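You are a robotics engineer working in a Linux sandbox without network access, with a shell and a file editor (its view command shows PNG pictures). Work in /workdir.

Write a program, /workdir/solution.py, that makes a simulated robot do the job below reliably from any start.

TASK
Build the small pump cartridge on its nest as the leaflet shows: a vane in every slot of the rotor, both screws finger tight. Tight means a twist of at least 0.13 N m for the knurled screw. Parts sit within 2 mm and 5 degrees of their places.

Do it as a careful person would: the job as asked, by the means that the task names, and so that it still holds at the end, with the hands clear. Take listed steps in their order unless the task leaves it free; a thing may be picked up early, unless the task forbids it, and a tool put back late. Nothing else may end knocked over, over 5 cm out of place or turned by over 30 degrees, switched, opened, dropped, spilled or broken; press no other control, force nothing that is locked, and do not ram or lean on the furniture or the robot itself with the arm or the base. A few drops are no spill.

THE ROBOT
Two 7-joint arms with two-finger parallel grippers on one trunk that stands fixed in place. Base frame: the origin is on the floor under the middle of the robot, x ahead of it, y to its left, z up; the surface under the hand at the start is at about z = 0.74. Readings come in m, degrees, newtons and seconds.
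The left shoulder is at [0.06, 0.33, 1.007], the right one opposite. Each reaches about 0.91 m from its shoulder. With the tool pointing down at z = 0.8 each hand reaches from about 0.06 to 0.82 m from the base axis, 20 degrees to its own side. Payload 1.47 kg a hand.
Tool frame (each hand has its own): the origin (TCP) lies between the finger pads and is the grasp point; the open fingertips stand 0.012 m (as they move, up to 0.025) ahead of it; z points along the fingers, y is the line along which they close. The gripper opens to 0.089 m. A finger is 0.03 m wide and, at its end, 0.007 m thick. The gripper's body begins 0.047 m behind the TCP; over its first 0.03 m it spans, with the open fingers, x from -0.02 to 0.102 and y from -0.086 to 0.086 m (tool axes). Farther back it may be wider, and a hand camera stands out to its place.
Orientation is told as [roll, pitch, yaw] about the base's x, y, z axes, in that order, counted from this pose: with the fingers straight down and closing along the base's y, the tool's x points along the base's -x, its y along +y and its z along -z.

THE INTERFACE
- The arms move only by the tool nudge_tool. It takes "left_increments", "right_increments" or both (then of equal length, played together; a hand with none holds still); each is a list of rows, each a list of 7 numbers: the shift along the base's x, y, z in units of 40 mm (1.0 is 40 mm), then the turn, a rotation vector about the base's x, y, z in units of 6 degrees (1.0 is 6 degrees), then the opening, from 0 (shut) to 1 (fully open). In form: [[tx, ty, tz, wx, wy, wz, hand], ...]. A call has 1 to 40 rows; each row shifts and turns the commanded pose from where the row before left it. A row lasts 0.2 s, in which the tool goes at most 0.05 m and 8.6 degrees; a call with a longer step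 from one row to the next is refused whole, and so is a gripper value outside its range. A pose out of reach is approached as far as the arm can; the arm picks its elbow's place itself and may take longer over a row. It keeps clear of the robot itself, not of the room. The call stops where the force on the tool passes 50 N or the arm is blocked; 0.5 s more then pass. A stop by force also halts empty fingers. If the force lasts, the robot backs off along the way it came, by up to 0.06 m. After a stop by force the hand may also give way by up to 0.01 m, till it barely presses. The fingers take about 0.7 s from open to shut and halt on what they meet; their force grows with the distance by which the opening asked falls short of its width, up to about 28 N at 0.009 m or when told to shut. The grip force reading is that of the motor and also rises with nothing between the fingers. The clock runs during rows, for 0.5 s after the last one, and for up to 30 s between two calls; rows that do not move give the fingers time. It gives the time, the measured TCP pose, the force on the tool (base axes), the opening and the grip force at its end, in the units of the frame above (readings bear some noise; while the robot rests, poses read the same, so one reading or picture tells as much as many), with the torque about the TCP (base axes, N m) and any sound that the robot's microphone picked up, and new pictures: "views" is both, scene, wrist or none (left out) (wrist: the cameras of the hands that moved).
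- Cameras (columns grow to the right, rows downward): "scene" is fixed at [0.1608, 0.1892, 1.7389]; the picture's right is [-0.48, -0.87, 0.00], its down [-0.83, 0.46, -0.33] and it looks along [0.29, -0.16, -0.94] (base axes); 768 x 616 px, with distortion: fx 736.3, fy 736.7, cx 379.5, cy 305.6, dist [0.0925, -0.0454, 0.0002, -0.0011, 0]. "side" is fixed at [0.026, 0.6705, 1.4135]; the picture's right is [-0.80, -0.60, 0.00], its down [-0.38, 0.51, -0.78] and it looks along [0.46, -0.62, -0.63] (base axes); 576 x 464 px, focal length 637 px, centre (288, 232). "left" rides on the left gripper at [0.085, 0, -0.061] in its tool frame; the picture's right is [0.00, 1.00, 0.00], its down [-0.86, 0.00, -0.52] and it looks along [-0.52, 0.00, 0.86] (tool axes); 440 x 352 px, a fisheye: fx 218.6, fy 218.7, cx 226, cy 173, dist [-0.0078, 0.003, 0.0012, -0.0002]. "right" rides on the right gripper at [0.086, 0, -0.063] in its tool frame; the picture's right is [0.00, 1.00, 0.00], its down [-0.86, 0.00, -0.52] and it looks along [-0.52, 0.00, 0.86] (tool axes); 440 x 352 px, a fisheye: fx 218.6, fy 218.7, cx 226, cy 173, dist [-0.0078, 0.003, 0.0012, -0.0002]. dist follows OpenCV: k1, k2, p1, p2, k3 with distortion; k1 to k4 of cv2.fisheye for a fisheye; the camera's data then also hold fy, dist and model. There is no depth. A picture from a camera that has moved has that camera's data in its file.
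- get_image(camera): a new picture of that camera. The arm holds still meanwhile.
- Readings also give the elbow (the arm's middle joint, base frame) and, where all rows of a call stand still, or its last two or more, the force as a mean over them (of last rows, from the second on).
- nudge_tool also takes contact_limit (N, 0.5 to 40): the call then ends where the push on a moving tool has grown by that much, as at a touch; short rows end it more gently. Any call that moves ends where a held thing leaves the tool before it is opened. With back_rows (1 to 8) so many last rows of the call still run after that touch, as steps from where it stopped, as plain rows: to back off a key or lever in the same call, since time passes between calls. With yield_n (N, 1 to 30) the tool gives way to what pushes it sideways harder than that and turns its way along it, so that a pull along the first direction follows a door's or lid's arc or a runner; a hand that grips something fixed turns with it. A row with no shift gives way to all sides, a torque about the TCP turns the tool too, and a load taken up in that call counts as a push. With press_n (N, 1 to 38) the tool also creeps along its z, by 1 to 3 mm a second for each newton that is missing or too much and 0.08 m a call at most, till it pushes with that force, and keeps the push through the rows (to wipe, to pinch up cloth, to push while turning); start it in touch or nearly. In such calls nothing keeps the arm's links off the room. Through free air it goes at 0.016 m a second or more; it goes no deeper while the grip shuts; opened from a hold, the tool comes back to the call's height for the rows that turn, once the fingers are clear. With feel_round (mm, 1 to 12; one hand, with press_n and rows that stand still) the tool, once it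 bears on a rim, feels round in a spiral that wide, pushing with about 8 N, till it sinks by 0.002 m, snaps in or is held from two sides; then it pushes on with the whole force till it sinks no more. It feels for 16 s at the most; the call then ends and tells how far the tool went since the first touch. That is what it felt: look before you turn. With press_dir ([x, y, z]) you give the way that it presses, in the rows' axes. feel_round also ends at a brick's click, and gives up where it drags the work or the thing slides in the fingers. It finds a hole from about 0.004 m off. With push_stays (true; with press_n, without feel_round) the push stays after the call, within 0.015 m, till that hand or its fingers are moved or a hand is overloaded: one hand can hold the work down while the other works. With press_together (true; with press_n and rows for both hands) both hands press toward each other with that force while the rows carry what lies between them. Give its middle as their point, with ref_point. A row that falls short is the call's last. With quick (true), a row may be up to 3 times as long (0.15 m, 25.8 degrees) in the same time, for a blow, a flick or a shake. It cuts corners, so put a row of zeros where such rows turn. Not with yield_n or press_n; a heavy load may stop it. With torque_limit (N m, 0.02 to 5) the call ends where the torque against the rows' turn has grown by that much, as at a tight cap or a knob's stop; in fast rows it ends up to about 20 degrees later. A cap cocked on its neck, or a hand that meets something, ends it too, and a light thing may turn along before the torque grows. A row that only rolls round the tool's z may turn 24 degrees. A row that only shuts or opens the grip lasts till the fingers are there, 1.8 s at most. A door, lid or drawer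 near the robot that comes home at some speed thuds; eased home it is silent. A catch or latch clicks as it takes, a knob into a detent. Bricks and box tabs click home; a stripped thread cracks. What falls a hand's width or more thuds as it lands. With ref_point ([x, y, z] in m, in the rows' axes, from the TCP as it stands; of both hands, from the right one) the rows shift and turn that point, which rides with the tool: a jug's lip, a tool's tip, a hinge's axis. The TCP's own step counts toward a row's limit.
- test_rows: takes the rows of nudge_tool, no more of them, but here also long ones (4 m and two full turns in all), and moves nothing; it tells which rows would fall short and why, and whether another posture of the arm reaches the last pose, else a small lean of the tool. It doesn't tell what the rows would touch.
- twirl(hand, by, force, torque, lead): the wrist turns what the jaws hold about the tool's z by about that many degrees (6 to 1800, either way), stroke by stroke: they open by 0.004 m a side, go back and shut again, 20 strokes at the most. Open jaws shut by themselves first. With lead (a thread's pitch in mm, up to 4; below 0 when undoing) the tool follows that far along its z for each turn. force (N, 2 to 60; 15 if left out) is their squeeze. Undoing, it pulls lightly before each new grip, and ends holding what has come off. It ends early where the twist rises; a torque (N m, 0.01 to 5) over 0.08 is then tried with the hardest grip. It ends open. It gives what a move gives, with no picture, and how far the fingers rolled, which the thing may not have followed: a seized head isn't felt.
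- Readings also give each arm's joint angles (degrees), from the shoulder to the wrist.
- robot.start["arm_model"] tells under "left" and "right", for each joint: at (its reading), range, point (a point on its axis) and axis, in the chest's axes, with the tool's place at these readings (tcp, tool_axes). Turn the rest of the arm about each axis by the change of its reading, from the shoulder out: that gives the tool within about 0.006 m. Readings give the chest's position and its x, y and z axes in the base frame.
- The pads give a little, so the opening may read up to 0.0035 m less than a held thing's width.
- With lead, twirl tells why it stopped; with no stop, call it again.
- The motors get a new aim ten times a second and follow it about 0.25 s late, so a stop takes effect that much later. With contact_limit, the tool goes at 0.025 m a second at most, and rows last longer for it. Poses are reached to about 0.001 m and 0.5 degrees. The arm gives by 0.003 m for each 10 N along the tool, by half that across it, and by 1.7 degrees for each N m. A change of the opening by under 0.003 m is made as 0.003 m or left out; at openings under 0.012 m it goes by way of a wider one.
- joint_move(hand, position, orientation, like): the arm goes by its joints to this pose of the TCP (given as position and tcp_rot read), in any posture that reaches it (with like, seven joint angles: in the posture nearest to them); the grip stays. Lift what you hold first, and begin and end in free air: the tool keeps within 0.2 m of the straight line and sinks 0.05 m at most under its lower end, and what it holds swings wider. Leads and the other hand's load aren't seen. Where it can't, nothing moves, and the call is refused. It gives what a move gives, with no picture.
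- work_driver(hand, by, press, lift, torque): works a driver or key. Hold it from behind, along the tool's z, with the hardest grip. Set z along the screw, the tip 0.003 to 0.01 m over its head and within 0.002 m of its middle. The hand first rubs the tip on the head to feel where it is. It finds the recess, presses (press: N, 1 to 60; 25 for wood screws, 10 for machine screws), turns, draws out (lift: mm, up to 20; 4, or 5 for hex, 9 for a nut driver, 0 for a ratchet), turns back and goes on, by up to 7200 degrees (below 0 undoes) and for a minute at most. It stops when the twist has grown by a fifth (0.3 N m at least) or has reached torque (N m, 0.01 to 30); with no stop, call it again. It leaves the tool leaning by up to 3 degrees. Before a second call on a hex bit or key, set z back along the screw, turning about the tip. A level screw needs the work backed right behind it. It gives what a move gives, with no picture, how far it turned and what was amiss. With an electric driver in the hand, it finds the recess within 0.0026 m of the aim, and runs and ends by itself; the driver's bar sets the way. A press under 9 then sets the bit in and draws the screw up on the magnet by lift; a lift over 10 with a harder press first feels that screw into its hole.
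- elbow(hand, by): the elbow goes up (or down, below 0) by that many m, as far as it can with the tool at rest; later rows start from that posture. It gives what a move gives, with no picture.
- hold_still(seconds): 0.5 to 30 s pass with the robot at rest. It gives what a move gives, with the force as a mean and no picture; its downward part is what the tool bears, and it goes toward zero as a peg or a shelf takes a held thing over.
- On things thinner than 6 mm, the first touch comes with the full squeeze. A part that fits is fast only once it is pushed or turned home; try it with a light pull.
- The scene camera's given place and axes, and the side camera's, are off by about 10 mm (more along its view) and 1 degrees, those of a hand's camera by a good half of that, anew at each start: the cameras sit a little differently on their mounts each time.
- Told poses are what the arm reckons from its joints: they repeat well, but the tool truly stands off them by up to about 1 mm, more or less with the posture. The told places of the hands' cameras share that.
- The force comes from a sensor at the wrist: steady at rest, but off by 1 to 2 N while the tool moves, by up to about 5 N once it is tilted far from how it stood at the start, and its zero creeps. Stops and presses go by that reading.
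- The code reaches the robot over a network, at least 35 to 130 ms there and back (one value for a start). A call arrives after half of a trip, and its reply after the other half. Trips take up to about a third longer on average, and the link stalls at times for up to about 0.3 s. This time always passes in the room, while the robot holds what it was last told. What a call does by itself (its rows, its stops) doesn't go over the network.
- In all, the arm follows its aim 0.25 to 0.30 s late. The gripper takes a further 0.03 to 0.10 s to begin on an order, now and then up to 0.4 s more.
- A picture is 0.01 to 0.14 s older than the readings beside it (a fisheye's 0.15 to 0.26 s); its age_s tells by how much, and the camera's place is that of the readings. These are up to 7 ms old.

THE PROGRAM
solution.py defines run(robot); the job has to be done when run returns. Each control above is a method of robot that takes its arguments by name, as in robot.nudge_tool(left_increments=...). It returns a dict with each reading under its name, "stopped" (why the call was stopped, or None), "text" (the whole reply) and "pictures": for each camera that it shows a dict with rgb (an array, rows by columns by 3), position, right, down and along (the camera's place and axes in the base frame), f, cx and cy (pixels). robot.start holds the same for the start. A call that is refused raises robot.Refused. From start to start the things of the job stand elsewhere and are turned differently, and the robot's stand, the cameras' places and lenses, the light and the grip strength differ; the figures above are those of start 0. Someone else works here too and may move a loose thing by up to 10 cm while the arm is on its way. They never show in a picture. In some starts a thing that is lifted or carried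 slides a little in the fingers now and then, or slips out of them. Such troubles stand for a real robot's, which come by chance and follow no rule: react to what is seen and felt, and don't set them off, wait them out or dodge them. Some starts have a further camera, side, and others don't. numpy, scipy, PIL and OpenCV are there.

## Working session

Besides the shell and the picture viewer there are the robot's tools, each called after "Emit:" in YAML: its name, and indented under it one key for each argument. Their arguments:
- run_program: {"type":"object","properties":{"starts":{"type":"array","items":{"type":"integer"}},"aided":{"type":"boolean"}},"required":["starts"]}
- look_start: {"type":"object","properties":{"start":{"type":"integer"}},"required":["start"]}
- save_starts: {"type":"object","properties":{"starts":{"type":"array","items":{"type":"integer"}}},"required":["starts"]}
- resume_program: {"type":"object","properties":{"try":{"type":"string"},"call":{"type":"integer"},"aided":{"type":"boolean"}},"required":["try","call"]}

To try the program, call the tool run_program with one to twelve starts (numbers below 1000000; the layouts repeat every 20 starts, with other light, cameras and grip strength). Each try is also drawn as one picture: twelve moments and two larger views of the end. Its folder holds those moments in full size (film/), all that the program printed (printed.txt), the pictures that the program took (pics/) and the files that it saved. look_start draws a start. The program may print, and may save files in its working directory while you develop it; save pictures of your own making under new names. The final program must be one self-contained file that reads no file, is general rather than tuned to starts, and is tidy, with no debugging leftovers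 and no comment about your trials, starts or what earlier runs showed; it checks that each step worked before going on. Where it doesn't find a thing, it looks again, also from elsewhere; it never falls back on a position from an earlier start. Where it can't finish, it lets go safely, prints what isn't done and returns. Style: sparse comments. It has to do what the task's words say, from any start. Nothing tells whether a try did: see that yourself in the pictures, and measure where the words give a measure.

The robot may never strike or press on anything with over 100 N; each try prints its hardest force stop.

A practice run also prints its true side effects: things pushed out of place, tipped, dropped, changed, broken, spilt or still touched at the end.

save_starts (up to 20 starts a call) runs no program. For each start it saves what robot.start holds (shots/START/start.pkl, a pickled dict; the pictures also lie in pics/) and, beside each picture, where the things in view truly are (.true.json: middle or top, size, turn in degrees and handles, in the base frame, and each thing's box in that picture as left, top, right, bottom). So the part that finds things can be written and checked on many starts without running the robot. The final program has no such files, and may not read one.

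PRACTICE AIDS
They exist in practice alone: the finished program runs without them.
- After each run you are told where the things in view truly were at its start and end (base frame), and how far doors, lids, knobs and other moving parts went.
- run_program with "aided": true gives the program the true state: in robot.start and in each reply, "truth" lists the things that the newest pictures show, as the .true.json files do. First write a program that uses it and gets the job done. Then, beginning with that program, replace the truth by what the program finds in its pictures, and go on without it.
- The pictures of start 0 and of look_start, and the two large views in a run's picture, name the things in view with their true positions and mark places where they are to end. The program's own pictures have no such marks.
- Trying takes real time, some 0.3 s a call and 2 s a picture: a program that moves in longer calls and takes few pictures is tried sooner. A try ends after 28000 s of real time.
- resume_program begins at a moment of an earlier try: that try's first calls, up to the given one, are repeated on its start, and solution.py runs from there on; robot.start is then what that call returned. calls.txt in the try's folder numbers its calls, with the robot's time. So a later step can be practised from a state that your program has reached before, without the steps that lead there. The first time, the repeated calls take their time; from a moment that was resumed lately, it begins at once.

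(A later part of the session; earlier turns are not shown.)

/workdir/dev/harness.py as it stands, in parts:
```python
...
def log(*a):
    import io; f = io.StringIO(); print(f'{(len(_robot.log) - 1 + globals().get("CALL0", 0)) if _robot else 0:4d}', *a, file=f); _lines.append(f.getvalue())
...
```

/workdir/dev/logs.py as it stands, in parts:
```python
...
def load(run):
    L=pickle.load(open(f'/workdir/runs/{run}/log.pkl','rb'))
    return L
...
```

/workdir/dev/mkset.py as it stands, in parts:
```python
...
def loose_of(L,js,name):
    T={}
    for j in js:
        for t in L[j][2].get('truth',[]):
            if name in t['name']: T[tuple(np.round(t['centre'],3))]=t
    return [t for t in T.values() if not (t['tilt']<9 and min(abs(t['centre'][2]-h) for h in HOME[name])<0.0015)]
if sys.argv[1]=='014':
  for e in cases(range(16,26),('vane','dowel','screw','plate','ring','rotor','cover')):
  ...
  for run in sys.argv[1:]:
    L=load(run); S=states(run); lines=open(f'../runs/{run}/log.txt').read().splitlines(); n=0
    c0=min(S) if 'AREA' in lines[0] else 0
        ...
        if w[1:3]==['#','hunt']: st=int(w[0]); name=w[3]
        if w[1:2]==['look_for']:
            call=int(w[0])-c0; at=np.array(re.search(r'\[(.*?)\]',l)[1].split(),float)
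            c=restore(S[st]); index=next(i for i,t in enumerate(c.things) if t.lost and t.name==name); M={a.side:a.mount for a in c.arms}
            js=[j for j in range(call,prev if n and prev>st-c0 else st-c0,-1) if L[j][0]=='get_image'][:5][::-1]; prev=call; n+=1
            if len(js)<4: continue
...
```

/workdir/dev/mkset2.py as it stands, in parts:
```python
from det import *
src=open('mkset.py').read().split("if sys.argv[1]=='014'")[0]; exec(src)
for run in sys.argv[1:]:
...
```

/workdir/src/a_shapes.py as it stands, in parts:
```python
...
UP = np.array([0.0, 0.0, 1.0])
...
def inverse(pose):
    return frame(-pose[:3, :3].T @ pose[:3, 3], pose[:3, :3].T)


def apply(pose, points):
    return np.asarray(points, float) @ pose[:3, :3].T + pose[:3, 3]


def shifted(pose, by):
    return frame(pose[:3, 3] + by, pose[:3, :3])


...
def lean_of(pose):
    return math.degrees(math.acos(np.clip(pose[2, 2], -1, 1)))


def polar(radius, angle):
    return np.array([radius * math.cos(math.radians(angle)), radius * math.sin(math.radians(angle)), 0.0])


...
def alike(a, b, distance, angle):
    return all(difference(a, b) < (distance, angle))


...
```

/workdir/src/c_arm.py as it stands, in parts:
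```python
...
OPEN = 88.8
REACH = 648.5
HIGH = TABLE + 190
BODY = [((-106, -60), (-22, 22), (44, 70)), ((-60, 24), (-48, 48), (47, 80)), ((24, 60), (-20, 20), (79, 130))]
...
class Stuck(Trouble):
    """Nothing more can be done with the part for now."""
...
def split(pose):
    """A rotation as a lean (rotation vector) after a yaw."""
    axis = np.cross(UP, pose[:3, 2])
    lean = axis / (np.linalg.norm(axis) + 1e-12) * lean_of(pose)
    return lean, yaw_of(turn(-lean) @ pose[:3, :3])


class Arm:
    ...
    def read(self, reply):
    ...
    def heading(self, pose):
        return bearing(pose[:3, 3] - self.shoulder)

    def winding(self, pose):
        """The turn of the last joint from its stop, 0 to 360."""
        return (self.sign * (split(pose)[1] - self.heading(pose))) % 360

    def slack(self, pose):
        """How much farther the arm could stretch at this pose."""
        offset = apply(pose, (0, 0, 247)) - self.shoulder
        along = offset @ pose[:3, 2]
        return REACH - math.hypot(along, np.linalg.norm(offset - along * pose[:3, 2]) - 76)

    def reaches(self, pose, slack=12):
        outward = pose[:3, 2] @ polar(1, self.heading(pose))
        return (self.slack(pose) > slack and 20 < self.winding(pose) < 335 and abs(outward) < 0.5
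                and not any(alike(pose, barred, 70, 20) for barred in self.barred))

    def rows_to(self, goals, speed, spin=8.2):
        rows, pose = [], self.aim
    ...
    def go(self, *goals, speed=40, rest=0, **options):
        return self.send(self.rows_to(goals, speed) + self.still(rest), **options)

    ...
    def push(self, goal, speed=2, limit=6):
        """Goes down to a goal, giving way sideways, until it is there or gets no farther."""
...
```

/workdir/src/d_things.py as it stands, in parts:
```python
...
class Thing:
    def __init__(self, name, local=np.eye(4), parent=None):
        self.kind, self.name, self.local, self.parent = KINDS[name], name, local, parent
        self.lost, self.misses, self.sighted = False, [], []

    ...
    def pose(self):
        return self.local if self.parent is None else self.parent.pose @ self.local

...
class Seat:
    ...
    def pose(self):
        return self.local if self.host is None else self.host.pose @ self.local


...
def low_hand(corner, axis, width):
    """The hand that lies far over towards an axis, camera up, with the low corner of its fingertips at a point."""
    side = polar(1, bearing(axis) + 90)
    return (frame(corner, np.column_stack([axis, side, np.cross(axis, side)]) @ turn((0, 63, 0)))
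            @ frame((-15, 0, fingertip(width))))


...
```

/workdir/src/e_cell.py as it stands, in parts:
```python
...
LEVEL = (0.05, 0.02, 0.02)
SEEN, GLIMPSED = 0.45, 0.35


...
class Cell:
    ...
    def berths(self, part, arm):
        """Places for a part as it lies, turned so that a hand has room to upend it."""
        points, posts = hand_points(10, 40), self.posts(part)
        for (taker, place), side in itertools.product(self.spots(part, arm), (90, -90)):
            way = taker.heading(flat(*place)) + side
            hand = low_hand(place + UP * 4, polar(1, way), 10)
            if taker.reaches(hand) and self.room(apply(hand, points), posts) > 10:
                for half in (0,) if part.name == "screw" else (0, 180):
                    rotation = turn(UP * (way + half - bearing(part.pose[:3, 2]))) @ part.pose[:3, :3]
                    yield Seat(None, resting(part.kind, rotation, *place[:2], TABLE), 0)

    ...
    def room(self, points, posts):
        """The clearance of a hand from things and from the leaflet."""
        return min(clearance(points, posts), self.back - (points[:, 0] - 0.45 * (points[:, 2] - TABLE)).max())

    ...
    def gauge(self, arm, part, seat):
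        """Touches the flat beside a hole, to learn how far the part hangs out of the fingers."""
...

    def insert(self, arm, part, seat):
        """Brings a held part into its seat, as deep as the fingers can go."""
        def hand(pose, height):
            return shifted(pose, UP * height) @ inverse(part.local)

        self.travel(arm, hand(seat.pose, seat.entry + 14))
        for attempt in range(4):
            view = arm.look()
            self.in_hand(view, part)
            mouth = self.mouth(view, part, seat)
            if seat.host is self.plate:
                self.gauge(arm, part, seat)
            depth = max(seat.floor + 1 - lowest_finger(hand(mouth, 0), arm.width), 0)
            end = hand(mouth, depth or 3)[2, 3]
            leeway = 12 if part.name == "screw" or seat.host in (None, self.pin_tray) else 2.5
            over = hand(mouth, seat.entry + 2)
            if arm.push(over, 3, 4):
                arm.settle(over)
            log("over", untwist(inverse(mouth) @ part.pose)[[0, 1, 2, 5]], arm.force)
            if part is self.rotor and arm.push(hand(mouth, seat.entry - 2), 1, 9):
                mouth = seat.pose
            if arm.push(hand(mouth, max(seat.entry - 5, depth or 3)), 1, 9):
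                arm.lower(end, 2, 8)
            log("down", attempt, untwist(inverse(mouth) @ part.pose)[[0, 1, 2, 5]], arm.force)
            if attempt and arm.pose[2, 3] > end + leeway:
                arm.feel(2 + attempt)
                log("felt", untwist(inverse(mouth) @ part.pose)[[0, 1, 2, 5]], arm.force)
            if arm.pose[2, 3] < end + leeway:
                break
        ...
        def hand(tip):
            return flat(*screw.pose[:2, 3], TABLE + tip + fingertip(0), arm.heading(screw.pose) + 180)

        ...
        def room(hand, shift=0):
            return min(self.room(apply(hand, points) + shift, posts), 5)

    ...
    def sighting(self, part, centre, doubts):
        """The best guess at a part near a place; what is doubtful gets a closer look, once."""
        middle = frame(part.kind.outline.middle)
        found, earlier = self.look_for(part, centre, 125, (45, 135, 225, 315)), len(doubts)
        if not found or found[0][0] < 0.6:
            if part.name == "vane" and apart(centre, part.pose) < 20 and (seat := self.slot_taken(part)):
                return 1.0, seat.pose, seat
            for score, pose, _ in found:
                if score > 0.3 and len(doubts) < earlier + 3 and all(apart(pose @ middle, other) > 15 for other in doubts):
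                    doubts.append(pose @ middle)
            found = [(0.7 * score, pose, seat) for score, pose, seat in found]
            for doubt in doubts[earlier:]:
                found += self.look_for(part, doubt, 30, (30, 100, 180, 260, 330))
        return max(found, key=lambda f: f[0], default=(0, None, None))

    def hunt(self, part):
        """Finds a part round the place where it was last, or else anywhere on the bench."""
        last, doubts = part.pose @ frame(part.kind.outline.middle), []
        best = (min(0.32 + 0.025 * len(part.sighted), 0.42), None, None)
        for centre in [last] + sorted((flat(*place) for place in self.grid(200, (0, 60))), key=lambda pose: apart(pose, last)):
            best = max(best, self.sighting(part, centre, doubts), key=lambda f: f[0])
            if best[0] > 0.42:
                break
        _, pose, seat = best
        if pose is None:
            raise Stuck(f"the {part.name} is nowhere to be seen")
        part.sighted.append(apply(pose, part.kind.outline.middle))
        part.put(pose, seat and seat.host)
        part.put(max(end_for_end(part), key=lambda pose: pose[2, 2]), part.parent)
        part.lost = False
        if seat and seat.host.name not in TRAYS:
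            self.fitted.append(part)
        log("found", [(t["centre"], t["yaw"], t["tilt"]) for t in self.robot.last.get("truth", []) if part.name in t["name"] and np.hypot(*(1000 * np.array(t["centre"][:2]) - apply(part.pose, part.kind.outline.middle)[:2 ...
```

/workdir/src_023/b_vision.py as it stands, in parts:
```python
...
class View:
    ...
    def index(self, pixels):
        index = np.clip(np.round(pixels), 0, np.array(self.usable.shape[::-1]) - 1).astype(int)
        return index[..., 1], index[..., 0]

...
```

```bash
cd /workdir/dev; cat > y2.py <<'P'
from det import *
src=open('mkset.py').read().split("if sys.argv[1]=='014'")[0]; exec(src)
R=collections.defaultdict(list)
for run in sorted(os.listdir('../runs')):
    if run[:3] not in ('023','024'): continue
    L=load(run); lines=open(f'../runs/{run}/log.txt').read().splitlines(); prev=0
    for l in lines:
        w=l.split()
        if w[1:3]==['#','hunt']: st=int(w[0]); name=w[3]
        if w[1:2]==['look_for']:
            call=int(w[0]); js=[j for j in range(call,max(prev,st),-1) if L[j][0]=='get_image'][:5][::-1]; prev=call
            if name not in('vane','dowel','screw'): continue
            c=eval(l[l.index('] [')+2:]) if '] [(' in l else []
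            if not c or c[0][3]: continue
            lo=loose_of(L,js,name)
            d=min([np.linalg.norm(1000*np.array(t['centre'])-UP*740-c[0][1]) for t in lo],default=99)
            R[name,len(js),'true' if d<8 else 'false'].append(float(c[0][0]))
for k in sorted(R): print(k,len(R[k]),' '.join(f'{100*v:.0f}' for v in sorted(R[k])[-45:]) if k[2]=='false' else ' '.join(f'{100*v:.0f}' for v in sorted(R[k])[:30]))
P
python3 y2.py
```

```text
('dowel', 4, 'false') 56 16 16 17 17 17 18 18 18 18 18 18 18 19 19 20 20 20 20 20 21 21 21 21 21 22 22 22 22 23 23 23 23 23 23 24 24 24 25 26 30 30 31 33 33 34
('dowel', 4, 'true') 44 29 34 39 40 40 42 42 42 43 43 44 44 45 45 46 46 46 46 48 48 49 50 51 51 51 52 52 52 52 53
('dowel', 5, 'false') 17 12 14 16 18 18 18 18 18 19 20 21 21 22 22 22 23 23
('dowel', 5, 'true') 32 30 30 39 39 42 42 44 44 45 46 47 48 48 48 49 49 49 51 51 51 51 52 52 52 52 52 53 53 56 57
('screw', 4, 'false') 52 49 50 51 53 54 56 56 61 62 63 64 66 67 67 69 70 71 73 73 73 75 76 76 77 77 78 78 79 79 79 80 81 81 81 82 82 82 83 84 84 86 86 88 88 88
('screw', 5, 'false') 12 16 44 45 47 48 51 51 52 54 54 58 81
('vane', 4, 'false') 15 21 24 25 25 28 28 29 31 34 36 36 44 69 70 76
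('vane', 4, 'true') 115 41 43 44 45 46 46 48 48 49 49 50 51 51 51 52 52 53 53 54 56 56 57 58 58 58 59 59 60 60 61
('vane', 5, 'false') 11 9 15 16 17 19 20 22 24 25 26 29
('vane', 5, 'true') 56 39 41 41 42 42 43 43 44 44 45 45 47 47 48 48 48 49 49 49 50 50 50 51 51 51 51 52 53 53 53
```

```bash
cd /workdir; for f in runs/02[234]*/log.txt; do awk -v f=$f '/ plan /{p=$3" "$4" "$9" "$10" "$11} / down [123] /{print f, p, $0} / felt /{print "      ",$0}' $f; done | cut -c1-150; echo; for f in runs/01[58]*/log.txt runs/02[234]*/log.txt; do awk -v f=$f '/ plan /{p=$3; l=$10; m=$11} / gauge /{ if (m+0>26) print f,$0} / down 0 /{ if (m+0>26 && p!="vane") print f, p, $0}' $f; done | cut -c1-130
```

```text
runs/022_start27/log.txt vane ('right', 0, 0, 'room',  187 down 1 [-0.1  -0.88 22.7   0.08] [-6.1 -3.  13. ]
        188 felt [ 0.39  1.55 13.22  0.27] [0.  0.4 1.3]
runs/022_start28/log.txt plate ('left', 0, 0, 'room',   59 down 1 [ 0.16  0.03  3.72 -0.01] [ 1.2 -0.3 -4.3]
runs/022_start28/log.txt dowel ('right', 6, 6, 'room',  119 down 1 [-0.19  0.49  7.11 -0.04] [-2.6 -1.2  5.3]
        120 felt [ 0.01 -0.82 -0.25 -0.01] [-0.2  1.1  1. ]
runs/022_start28/log.txt vane ('left', 0, 0, 'room',  230 down 1 [-0.21 -0.01 13.8  -0.17] [-0.1 -0.3 -0.2]
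runs/022_start29/log.txt dowel ('left', 0, 0, 'room',   93 down 1 [ 0.06 -0.09  7.1   0.  ] [-3.   2.5  8. ]
         94 felt [-2.76 -0.95 -1.5  -0.78] [4.4 0.2 9.2]
runs/022_start29/log.txt vane ('left', 0, 0, 'room',  211 down 1 [ 0.41 -0.45 14.5   0.43] [-0.2  0.2  0.1]
runs/022_start30/log.txt dowel ('right', 0, 0, 'room',   84 down 1 [-0.09 -0.01  2.8  -0.07] [ 0.4  0.5 -0.3]
runs/022_start30/log.txt dowel ('right', 6, 6, 'room',  117 down 1 [-0.12  0.04  7.4  -0.05] [-2.8 -1.2  5.1]
        118 felt [-0.5  -1.44 -0.56 -0.04] [-0.4  0.6  0.9]
runs/022_start30/log.txt vane ('right', 0, 0, 'room',  457 down 1 [-0.01  0.06 16.9  -0.09] [-0.6  0.2 -0.4]
        458 felt [-2.13 -1.69 12.93 -1.49] [-0.8  1.8  7.9]
runs/022_start31/log.txt dowel ('right', 0, 0, 'room',   94 down 1 [ 0.04 -0.13  2.9   0.11] [0.5 0.4 0.3]
runs/022_start31/log.txt dowel ('right', 0, 0, 'room',  125 down 1 [-0.08 -0.11  2.8  -0.15] [ 1.6  0.4 -0.6]
runs/022_start32/log.txt dowel ('right', 0, 0, 'room',  117 down 1 [-0.22  0.09  3.2   0.05] [ 0.2 -0.3  0.3]
runs/022_start35/log.txt plate ('left', 0, 0, 'room',   57 down 1 [ 0.29 -0.35  6.88  0.1 ] [-2.6  1.4 -0.3]
         58 felt [ 1.07  0.2  -0.52  0.1 ] [-0.5  0.1 -4.3]
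runs/022_start35/log.txt dowel ('right', 12, 12, 'room',  117 down 1 [0.17 0.08 6.87 0.03] [-2.5 -2.4  5.5]
        118 felt [-0.47  0.25 -0.34 -0.03] [-0.5 -1.1  1.4]
runs/022_start35/log.txt vane ('left', 0, 0, 'room',  216 down 1 [-0.16 -0.12 14.9  -0.13] [-0.2  0.6  0.5]
runs/022_start36/log.txt dowel ('right', 0, 0, 'room',   95 down 1 [-0.11  0.33  7.   -0.11] [-1.8 -3.2  7.1]
         96 felt [-0.61 -0.16 -0.5  -0.01] [-0.2 -0.3  0.5]
runs/023_start0/log.txt vane ('left', 0, 0, 'room',  284 down 1 [-0.03 -0.31 13.3  -0.15] [-0.2  0.2  0. ]
runs/023_start1/log.txt vane ('right', 0, 0, 'room',  170 down 1 [-0.07  0.09 14.2   0.2 ] [-0.7  0.2 -0.1]
runs/023_start10/log.txt dowel ('right', 0, 0, 'room',   93 down 1 [-0.17  0.4   2.7  -0.04] [-0.2 -0.2 -0.1]
runs/023_start10/log.txt vane ('right', 0, 0, 'room',  310 down 1 [ 0.04 -0.16 14.2   0.16] [ 1.1 -0.2  0. ]
runs/023_start11/log.txt dowel ('right', 0, 0, 'room',   87 down 1 [ 0.17  0.12  2.6  -0.11] [ 0.4 -0.6  0.1]
runs/023_start11/log.txt ring ('left', 6, 6, 'room',  149 down 1 [ 0.38 -1.14 35.   -0.09] [ 3.5 -1.5 -2.4]
        150 felt [ 2.15 -6.86 22.98 -1.39] [-0.2 -1.8 -8.1]
runs/023_start11/log.txt ring ('left', 6, 6, 'room',  157 down 2 [-0.97 -0.4  41.1   0.  ] [ 0.8 -0.1 -1.5]
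        158 felt [-2.16 -4.87 32.39  0.13] [ 0.   1.  -2.2]
runs/023_start11/log.txt ring ('left', 6, 6, 'room',  167 down 3 [ 0.23 -0.05  3.33 -0.01] [ 0.7  0.5 -4.3]
runs/023_start13/log.txt dowel ('right', 0, 0, 'room',  134 down 1 [-0.08  0.21  6.8   0.12] [-2.9 -2.6  7.7]
        135 felt [ 0.94  0.73 -0.48  0.13] [-0.1 -0.7  0.8]
runs/023_start14/log.txt vane ('right', 0, 0, 'room',  330 down 1 [ 0.65  0.08 17.25  0.09] [1.7 0.7 1.8]
        331 felt [ 0.08  2.36 13.96 -0.62] [3.5 5.3 8.7]
runs/023_start15/log.txt plate ('left', 0, 0, 'room',   61 down 1 [ 0.12 -0.16  7.18 -0.02] [-2.6  1.2  0.1]
         62 felt [ 0.68  0.23 -0.52 -0.02] [-0.3  0.4 -1.8]
runs/023_start15/log.txt vane ('left', 0, 0, 'room',  553 down 1 [ 0.05 -0.02 14.75 -0.08] [1.  0.3 0.5]
runs/023_start15/log.txt vane ('left', 0, 0, 'room',  648 down 1 [-0.28 -0.14 14.35  0.07] [1.2 0.  0.4]
runs/023_start5/log.txt vane ('left', 0, 0, 'room',  834 down 1 [-0.13  0.21 15.2  -0.15] [ 0.7  0.6 -0.7]
runs/023_start8/log.txt plate ('left', 0, 0, 'room',   78 down 1 [-0.4   0.67  4.1   0.03] [-0.2 -0.3 -5.2]
runs/023_start9/log.txt plate ('left', 0, 0, 'room',   64 down 1 [ 0.   -0.09  3.22  0.07] [-0.1 -0.3 -5.1]
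runs/024_start12/log.txt dowel ('right', 0, 0, 'room',   89 down 1 [-0.43  0.27  2.5  -0.03] [ 0.1  0.  -0.2]
runs/024_start13/log.txt dowel ('right', 0, 0, 'room',  110 down 1 [0.2  0.35 7.5  0.05] [-2.4 -2.3  7.3]
        111 felt [ 0.4   0.38 -0.37 -0.04] [ 0.7 -1.1  0.6]
runs/024_start13/log.txt vane ('left', 0, 0, 'room',  253 down 1 [ 0.08  0.15 13.25 -0.19] [-1.3  2.   0.6]
runs/024_start13/log.txt vane ('left', 0, 0, 'room',  282 down 1 [-0.19 -0.51 13.8  -0.07] [-1.   0.5 -0.2]
runs/024_start13/log.txt vane ('right', 0, 0, 'room',  482 down 1 [ 0.12 -0.1  17.55  0.23] [ 0.4 -0.9  0. ]
        483 felt [ 3.7   0.79 13.75  1.43] [-0.5 -5.8 10.3]
runs/024_start19/log.txt vane ('right', 0, 0, 'room',  450 down 1 [-0.39 -0.25 14.3   0.24] [-0.1  0.4  0.5]
runs/024_start2/log.txt dowel ('right', 0, 0, 'room',   91 down 1 [0.31 0.52 6.9  0.06] [-2.4 -2.7  6.2]
         92 felt [ 0.71  0.34 -0.29  0.05] [-0.6 -0.9  1.5]
runs/024_start2/log.txt vane ('left', 0, 0, 'room',  337 down 1 [-0.27 -0.07 13.7  -0.07] [-0.9  0.1  2. ]
runs/024_start3/log.txt plate ('left', 0, 0, 'room',   66 down 1 [ 0.01  0.14  2.97 -0.11] [ 0.6  0.4 -4.8]
runs/024_start3/log.txt dowel ('right', 63, 27, 'room',  142 down 1 [0.69 1.76 8.28 0.12] [-0.7  0.7  5.4]
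        143 felt [-0.14  2.45  3.66 -0.3 ] [-0.6  0.7  6.9]
runs/024_start3/log.txt vane ('right', 0, 0, 'room',  331 down 1 [-0.15 -0.19 14.    0.16] [-0.8  1.4 -0.9]
runs/024_start3/log.txt vane ('left', 0, 0, 'room',  420 down 1 [-0.95 -0.16 18.35 -0.12] [-3.3  2.3  1.5]
        421 felt [-3.22 -1.8  14.24 -0.1 ] [ 0.2 -0.1 -0.2]
runs/024_start4/log.txt dowel ('right', 63, 27, 'room',  205 down 1 [ 2.05  0.23  8.5  -0.43] [-1.9 -3.2  7.7]
        206 felt [ -3.94   0.79 -22.77  -0.06] [-1.4 -1.1  1. ]
runs/024_start7/log.txt dowel ('right', 0, 0, 'room',   90 down 1 [0.24 0.39 7.2  0.22] [-2.5 -2.7  7.8]
         91 felt [ 0.24  0.73 -0.2   0.02] [-0.8 -0.4  1.7]
runs/024_start8/log.txt vane ('left', 0, 0, 'room',  343 down 1 [-0.28  0.26 14.6  -0.03] [ 0.2  0.3 -0.6]

runs/015_start12/log.txt plate   50 down 0 [ 0.24 -0.33  2.92 -0.01] [ 2.2  0.  -4.7]
runs/015_start12/log.txt   72 gauge -0.30293959895743683
runs/015_start12/log.txt dowel   79 down 0 [-0.15 -0.17  2.9  -0.12] [ 0.   0.1 -0.1]
runs/015_start12/log.txt   95 gauge -0.29936668240839026
runs/015_start12/log.txt dowel  105 down 0 [-0.12  0.04  3.1   0.05] [ 0.   0.2 -0.2]
runs/015_start12/log.txt ring  141 down 0 [ 0.17 -0.66  2.84 -0.19] [-0.2  0.1 -5.1]
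runs/015_start12/log.txt rotor  167 down 0 [ 0.62 -0.21 14.67  0.22] [-1.2  0.4 -0.9]
runs/015_start12/log.txt cover  366 down 0 [ 0.06  0.78  2.8  -0.06] [-0.4  0.2 -5.3]
runs/015_start12/log.txt screw  394 down 0 [0.52 0.9  2.9  0.23] [2.2 0.  0.8]
runs/015_start12/log.txt screw  409 down 0 [0.09 0.31 2.9  0.03] [ 0.   0.1 -0.3]
runs/015_start16/log.txt plate   52 down 0 [-0.25 -0.41  3.72 -0.17] [-0.4  0.  -4.5]
runs/015_start16/log.txt   76 gauge 0.19943964221249644
runs/015_start16/log.txt dowel   84 down 0 [ 0.53 -0.2   2.6   0.14] [0.4 0.5 0. ]
runs/015_start16/log.txt  100 gauge -0.19939230679847242
runs/015_start16/log.txt dowel  104 down 0 [-0.37  0.41  2.8   0.18] [0.2 0.1 0.2]
runs/015_start16/log.txt ring  120 down 0 [-0.36 -0.3   1.98 -0.05] [ 0.6 -0.3 -4.5]
runs/015_start16/log.txt rotor  148 down 0 [ 0.63 -0.29 14.67  0.32] [-0.4  0.  -2. ]
runs/015_start16/log.txt cover  339 down 0 [0.4  0.82 2.45 0.06] [-0.5  0.3 -4.9]
runs/015_start16/log.txt screw  364 down 0 [ 0.79 -0.4   3.   -0.15] [-0.1 -0.1 -0.3]
runs/015_start16/log.txt screw  379 down 0 [-0.19  0.72  2.7  -0.01] [-0.2  0.2  0.3]
runs/015_start17/log.txt plate   51 down 0 [-0.24  0.08  3.3  -0.09] [ 2.   0.1 -4.5]
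runs/015_start17/log.txt   72 gauge -0.2989186428311541
runs/015_start17/log.txt dowel   78 down 0 [-0.34  0.22  2.7   0.04] [-0.3  0.4 -0.3]
runs/015_start17/log.txt   94 gauge 0.10124187215080838
runs/015_start17/log.txt dowel   99 down 0 [ 0.   -0.13  3.4  -0.01] [0.9 1.  0.4]
runs/015_start17/log.txt ring  115 down 0 [0.03 0.2  3.24 0.29] [ 0.6 -1.5 -4.3]
runs/015_start17/log.txt rotor  139 down 0 [ 0.07 -0.36 14.61  0.11] [-0.1 -0.3 -2.6]
runs/015_start17/log.txt cover  345 down 0 [-0.34 -0.46  2.85 -0.18] [-1.  -0.1 -5.4]
runs/015_start17/log.txt screw  373 down 0 [ 0.82  0.12  2.4  -0.26] [-0.4  0.1  0. ]
runs/015_start18/log.txt plate   47 down 0 [ 0.02 -0.17  3.55  0.14] [ 0.   0.  -4.9]
runs/015_start18/log.txt   68 gauge -0.20261760750145186
runs/015_start18/log.txt dowel   72 down 0 [-0.18  0.38  3.    0.04] [ 0.4  0.2 -0.2]
runs/015_start18/log.txt   88 gauge -0.6996488138646555
runs/015_start18/log.txt dowel   93 down 0 [-0.34  0.46  2.9  -0.09] [ 0.3  0.  -0.2]
runs/015_start18/log.txt ring  120 down 0 [ 0.69 -0.1   2.85  0.04] [-0.3 -1.2 -4.2]
runs/015_start18/log.txt rotor  138 down 0 [ 0.12  0.05 14.27  0.22] [ 0.5 -0.5 -3.2]
runs/015_start18/log.txt cover  321 down 0 [ 0.09 -0.43  2.64 -0.12] [ 0.9  0.  -4.9]
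runs/015_start18/log.txt screw  342 down 0 [ 0.32  1.16  2.6  -0.14] [1.  0.  0.4]
runs/015_start18/log.txt screw  362 down 0 [-0.11  0.31  3.    0.16] [ 0.  -0.3  0.8]
runs/015_start19/log.txt plate   54 down 0 [ 0.47 -0.22  3.52 -0.24] [-0.2  0.  -4.9]
runs/015_start19/log.txt   74 gauge 0.30152916307656596
runs/015_start19/log.txt dowel   79 down 0 [-0.22 -0.14  2.3  -0.17] [-0.2 -0.3  0.1]
runs/015_start19/log.txt   95 gauge -0.19950989364156158
runs/015_start19/log.txt dowel  101 down 0 [0.04 0.45 7.4  0.11] [-2.1  3.   8.1]
runs/015_start19/log.txt  108 gauge -0.10038362317732208
runs/015_start19/log.txt ring  133 down 0 [-0.14 -0.49  2.3  -0.06] [ 0.  -0.1 -4.8]
runs/015_start19/log.txt rotor  154 down 0 [-0.21  0.36 14.11  0.03] [-0.5 -0.1 -2.6]
runs/015_start19/log.txt screw  375 down 0 [0.15 0.05 2.7  0.11] [ 0.  -0.6 -0.1]
runs/015_start20/log.txt plate   51 down 0 [ 0.29 -0.06  3.06 -0.34] [ 0.9  0.1 -5.1]
runs/015_start20/log.txt   72 gauge -0.30019137917736316
runs/015_start20/log.txt dowel   76 down 0 [-0.13 -0.37  3.1  -0.11] [0.1 0.1 0. ]
runs/015_start20/log.txt   92 gauge 0.19986094307466828
runs/015_start20/log.txt dowel  100 down 0 [ 0.17  0.01  2.9  -0.06] [ 0.6  0.2 -0.1]
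runs/015_start20/log.txt ring  122 down 0 [ 0.03 -0.35  2.16  0.01] [ 0.6  1.6 -4.7]
runs/015_start20/log.txt rotor  140 down 0 [ 0.48 -0.03 14.37 -0.13] [ 1.2  0.  -2.7]
runs/015_start20/log.txt cover  327 down 0 [-0.14 -0.32  3.4  -0.2 ] [ 1.4  0.6 -5.1]
runs/015_start20/log.txt screw  351 down 0 [ 0.1  -0.23  2.3   0.19] [ 0.3  0.3 -0.8]
runs/015_start20/log.txt screw  370 down 0 [0.27 0.14 2.7  0.27] [ 0.3  0.1 -0.7]
runs/015_start21/log.txt plate   49 down 0 [-0.65 -0.2   3.24  0.03] [-0.1  0.3 -5.3]
runs/015_start21/log.txt   72 gauge -0.1976134254639419
runs/015_start21/log.txt dowel   76 down 0 [-0.15 -0.1   3.1   0.11] [ 0.4  0.1 -0.4]
runs/015_start21/log.txt   92 gauge 0.20090215617403828
runs/015_start21/log.txt dowel  102 down 0 [-0.32  0.16  2.8   0.03] [ 0.4 -0.2 -0.5]
runs/015_start21/log.txt ring  124 down 0 [ 0.04 -0.    3.24  0.19] [ 0.7 -0.1 -5.4]
runs/015_start21/log.txt rotor  147 down 0 [ 0.1   0.57 13.62  0.08] [ 2.2 -1.6 -2.2]
runs/015_start21/log.txt cover  347 down 0 [ 0.24 -0.55  3.02  0.14] [-0.1 -0.1 -5.5]
runs/015_start21/log.txt screw  372 down 0 [ 0.53  0.16  3.2  -0.2 ] [ 0.2  0.  -0.8]
runs/015_start21/log.txt screw  387 down 0 [-0.49 -0.15  2.    0.14] [-0.3  0.3 -0.9]
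runs/015_start22/log.txt plate   48 down 0 [ 0.34  0.25  3.92 -0.26] [ 0.2  0.1 -5.1]
runs/015_start22/log.txt   70 gauge -0.20147870319988215
runs/015_start22/log.txt dowel   79 down 0 [-0.5   0.14  3.61  0.13] [ 0.6 -0.3 -0.4]
runs/015_start22/log.txt   98 gauge 0.0004742324424569233
runs/015_start22/log.txt dowel  103 down 0 [-0.35  0.26  7.1   0.03] [-3.3  1.6  6.4]
runs/015_start22/log.txt  110 gauge -0.3000000000000682
runs/015_start22/log.txt ring  131 down 0 [ 0.28  0.05  2.86 -0.  ] [ 0.3  1.3 -5. ]
runs/015_start22/log.txt rotor  153 down 0 [ 0.36  0.34 13.81  0.  ] [-1.5 -0.7 -2.6]
runs/015_start22/log.txt cover  349 down 0 [-0.57 -0.1   3.    0.25] [ 0.3  0.2 -5.3]
runs/015_start22/log.txt screw  370 down 0 [ 0.04 -0.17  2.5   0.25] [ 0.2 -0.5 -0.3]
runs/015_start22/log.txt screw  384 down 0 [0.33 0.32 3.5  0.01] [ 0.1  0.1 -0.3]
runs/015_start23/log.txt plate   49 down 0 [ 0.58 -0.24  4.22  0.08] [ 0.2 -0.4 -4.7]
runs/015_start23/log.txt   71 gauge 0.1010453525725552
runs/015_start23/log.txt dowel   78 down 0 [-0.28  0.28  2.6  -0.19] [-0.4  0.3  0. ]
runs/015_start23/log.txt   94 gauge 0.2996095569621957
runs/015_start23/log.txt dowel   98 down 0 [-0.59 -0.04  3.   -0.21] [-0.2  0.  -0.1]
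runs/015_start23/log.txt ring  118 down 0 [-0.4  -0.2   2.3   0.07] [ 0.3  0.2 -5.2]
runs/015_start23/log.txt rotor  142 down 0 [ 0.44  0.56 14.24  0.2 ] [-0.5  0.  -2.2]
runs/015_start23/log.txt cover  328 down 0 [-0.23 -0.04  3.17 -0.23] [-0.1  0.3 -5. ]
runs/015_start23/log.txt screw  350 down 0 [0.46 0.2  2.2  0.01] [-0.4  0.7 -0.6]
runs/015_start23/log.txt screw  364 down 0 [ 0.13  0.36  2.2  -0.28] [-0.3  0.9 -0.2]
runs/015_start24/log.txt plate   55 down 0 [0.05 0.06 4.52 0.18] [-0.6 -0.1 -2. ]
runs/015_start24/log.txt   77 gauge -0.39225467154972193
runs/015_start24/log.txt dowel   81 down 0 [-0.2  -0.13  7.    0.13] [-2.8 -2.1  5.2]
runs/015_start24/log.txt   88 gauge -0.12042225094671721
runs/015_start24/log.txt  111 gauge -0.0999232354479318
runs/015_start24/log.txt dowel  115 down 0 [-0.61  0.34  6.9   0.26] [-2.8 -2.2  6.2]
runs/015_start24/log.txt  122 gauge -0.20000000000004547
runs/015_start24/log.txt ring  146 down 0 [0.23 0.08 2.78 0.1 ] [ 0.   0.1 -5.5]
runs/015_start24/log.txt cover  363 down 0 [-0.03  0.13  2.36  0.07] [ 0.2 -0.6 -6.4]
runs/015_start24/log.txt screw  383 down 0 [ 0.05  0.3   3.   -0.02] [ 0.  -0.1 -0.7]
runs/015_start24/log.txt screw  401 down 0 [ 0.01  0.54  2.5  -0.12] [-0.1  0.2 -0.5]
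runs/015_start25/log.txt plate   58 down 0 [-0.99 -1.31  7.4  -0.18] [-0.9  0.   0.3]
runs/015_start3/log.txt   71 gauge -0.0007450319491226765
runs/015_start3/log.txt dowel   78 down 0 [-0.33  0.34  2.7  -0.06] [-0.4 -1.1  0.2]
runs/015_start3/log.txt   94 gauge -1.743929794884025e-05
runs/015_start3/log.txt dowel   98 down 0 [-0.14  0.28  2.8   0.28] [-0.9  0.7 -0.5]
runs/015_start3/log.txt ring  124 down 0 [-0.17  0.59  2.38  0.03] [ 0.1 -0.4 -4.6]
runs/015_start3/log.txt rotor  149 down 0 [ 0.27 -0.35 13.65 -0.32] [-0.2  0.8 -3.3]
runs/015_start3/log.txt cover  329 down 0 [ 0.22  0.21  2.87 -0.11] [ 0.2  0.1 -4.5]
runs/015_start3/log.txt screw  351 down 0 [ 0.24 -0.04  3.3  -0.05] [ 1.8  2.  -0.5]
runs/015_start3/log.txt screw  366 down 0 [ 0.49 -0.34  2.   -0.1 ] [-0.4  1.2 -1.3]
```

```bash
cd /workdir; python3 - <<'P'
def sub(path, old, new):
    s = open(path).read()
    assert s.count(old) == 1, (path, old, s.count(old))
    open(path, 'w').write(s.replace(old, new))
S, A, D, E = 'src/a_shapes.py', 'src/c_arm.py', 'src/d_things.py', 'src/e_cell.py'
# keep the wrist off the other arm
sub(A, '''        outward = pose[:3, 2] @ polar(1, self.heading(pose))
        return (self.slack(pose) > slack and 20 < self.winding(pose) < 335 and abs(outward) < 0.5
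                and not any(alike(pose, barred, 70, 20) for barred in self.barred))
''', '''        outward = pose[:3, 2] @ polar(1, self.heading(pose))
        from_other_arm = np.hypot(*(apply(pose, UP * WRIST) - self.shoulder * (1, -1, 1))[:2])
        return (self.slack(pose) > slack and 20 < self.winding(pose) < 335 and abs(outward) < 0.5
                and from_other_arm > 250 and not any(alike(pose, barred, 70, 20) for barred in self.barred))
''')
sub(A, '''apply(pose, (0, 0, 247))''', '''apply(pose, UP * WRIST)''')
sub(A, '''REACH = 648.5
''', '''REACH, WRIST = 648.5, 247.0
''')
# berths
sub(E, '''            hand = low_hand(place + UP * 4, polar(1, way), 10)
            if taker.reaches(hand) and self.room(apply(hand, points), posts) > 10:
''', '''            hand = low_hand(place + UP * 4 + polar(part.kind.height / 2 - 10, way), polar(1, way), 10)
            if (all(taker.reaches(shifted(hand, UP * lift), 25) for lift in (0, 80))
                    and all(np.linalg.norm(place - at) > 40 for at in part.sighted)
                    and self.room(apply(hand, points), posts) > 10):
''')
# thresholds of the search
sub(E, '''            found = [(0.7 * score, pose, seat) for score, pose, seat in found]
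''', '''            found = [(min(0.8 * score, SURE), pose, seat) for score, pose, seat in found]
''')
sub(E, '''        best = (min(0.32 + 0.025 * len(part.sighted), 0.42), None, None)
''', '''        best = (min(0.27 + 0.03 * part.guesses, SURE), None, None)
''')
sub(E, '''            if best[0] > 0.42:
                break
''', '''            if best[0] > SURE:
                break
        else:
            part.guesses += 1
''')
sub(E, '''SEEN, GLIMPSED = 0.45, 0.35
''', '''SEEN, GLIMPSED, SURE = 0.45, 0.35, 0.38
''')
sub(D, '''        self.lost, self.misses, self.sighted = False, [], []''', '''        self.lost, self.misses, self.sighted, self.guesses = False, [], [], 0''')
# pecking
sub(E, '''    def insert(self, arm, part, seat):
''', '''    def peck(self, arm, part, mouth, entry):
        """Finds a hole by light touches all round it; rubbing would turn a part that is held by one corner."""
        for radius, angle in [(0, 0), *itertools.product((1.3, 2.5), range(0, 360, 45))]:
            place = shifted(mouth, polar(radius, angle))
            arm.go(shifted(arm.aim, UP * 2), shifted(place, UP * (entry + 2)) @ inverse(part.local), speed=2, rest=1)
            arm.go(shifted(arm.aim, -UP * 5.5), speed=0.7, contact_limit=3)
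            log("peck", radius, angle, (part.pose - mouth)[:3, 3], arm.force)
            if part.pose[2, 3] < mouth[2, 3] + entry - 1.2:
                return place
        raise Stuck(f"the {part.name} does not find its hole")

    def insert(self, arm, part, seat):
''')
sub(E, '''                self.gauge(arm, part, seat)
''', '''                self.gauge(arm, part, seat)
''')
sub(E, '''            if part is self.rotor and arm.push(hand(mouth, seat.entry - 2), 1, 9):
''', '''            if seat.host is self.plate and lean_of(over) > 26:
                mouth = self.peck(arm, part, mouth, seat.entry)
            if part is self.rotor and arm.push(hand(mouth, seat.entry - 2), 1, 9):
''')
P
grep -n "guesses" src/e_cell.py | head; grep -h "plan dowel" runs/02[34]*/log.txt | awk '{print $9,$10}' | sort | uniq -c
```

```text
195:        guesses = (search_blue(view, *TRAYS[thing.name], centre, reach, count=1) if thing.name in TRAYS
197:        fits = [fit(views, shape, guess, (3, 3, *LEVEL, 3)) for _, guess in guesses + [(0, thing.pose)] * (len(views) > 1)
201:        log("locate", thing.name, [round(g[0], 2) for g in guesses], [round(f[1], 2) for f in fits], untwist(inverse(thing.pose) @ pose)[[0, 1, 5]])
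735:        guesses = [(*fit_loose(views, shape, centre @ frame(-shape.middle), FREE), False)]
745:                guesses += [(*fit_loose(views, shape, pose, HELD, (2.5,)), rest in level) for pose in poses
748:        for guess, _, is_level in sorted(guesses, key=lambda guess: -guess[1])[:30]:
815:        best = (min(0.27 + 0.03 * part.guesses, SURE), None, None)
821:            part.guesses += 1
     47 0, 0,
      5 12, 12,
      1 25, 25,
      1 4, 4,
      5 6, 6,
     14 63, 27,
      2 65, 27,
```

```bash
cd /workdir && wc -l src/*.py && cat dev/build.sh && cat dev/full.py && for f in src/*.py; do python3 -m py_compile $f || echo FAIL $f; done; ls runs | tail -5
```

```text
  211 src/a_shapes.py
  284 src/b_vision.py
  226 src/c_arm.py
  196 src/d_things.py
  831 src/e_cell.py
   42 src/f_run.py
 1790 total
#!/bin/bash
# usage: build.sh testfile [run call]   (dev build with logging; with run and call, embeds that state for resume_program)
cd /workdir; cat src/[a-y]_*.py $1 dev/harness.py > solution.py
if [ -n "$2" ]; then python3 - "$2" "$3" >> solution.py <<'P'
import sys,pickle,zlib,base64
s=pickle.load(open(f'/workdir/runs/{sys.argv[1]}/states.pkl','rb')); c=int(sys.argv[2])
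import re,numpy as np
l=next(l for l in open(f'/workdir/runs/{sys.argv[1]}/log.txt') if "('nest'," in l or '# AREA' in l)
a=np.sort(np.array([[float(u),float(v)] for u,v in re.findall(r'\[(-?[\d.]+), (-?[\d.]+)\]',l)]),0)[[0,-1]]; print('AREA = np.array(',a.tolist(),'); log("# AREA", AREA.tolist())')
print('CALL0 =',c); print('STATE =',base64.b64encode(zlib.compress(s[c])))
P
fi
python3 -c "import ast;ast.parse(open('/workdir/solution.py').read())"
MAXCALLS = 1500
024_start4
024_start5
024_start6
024_start7
024_start8
```

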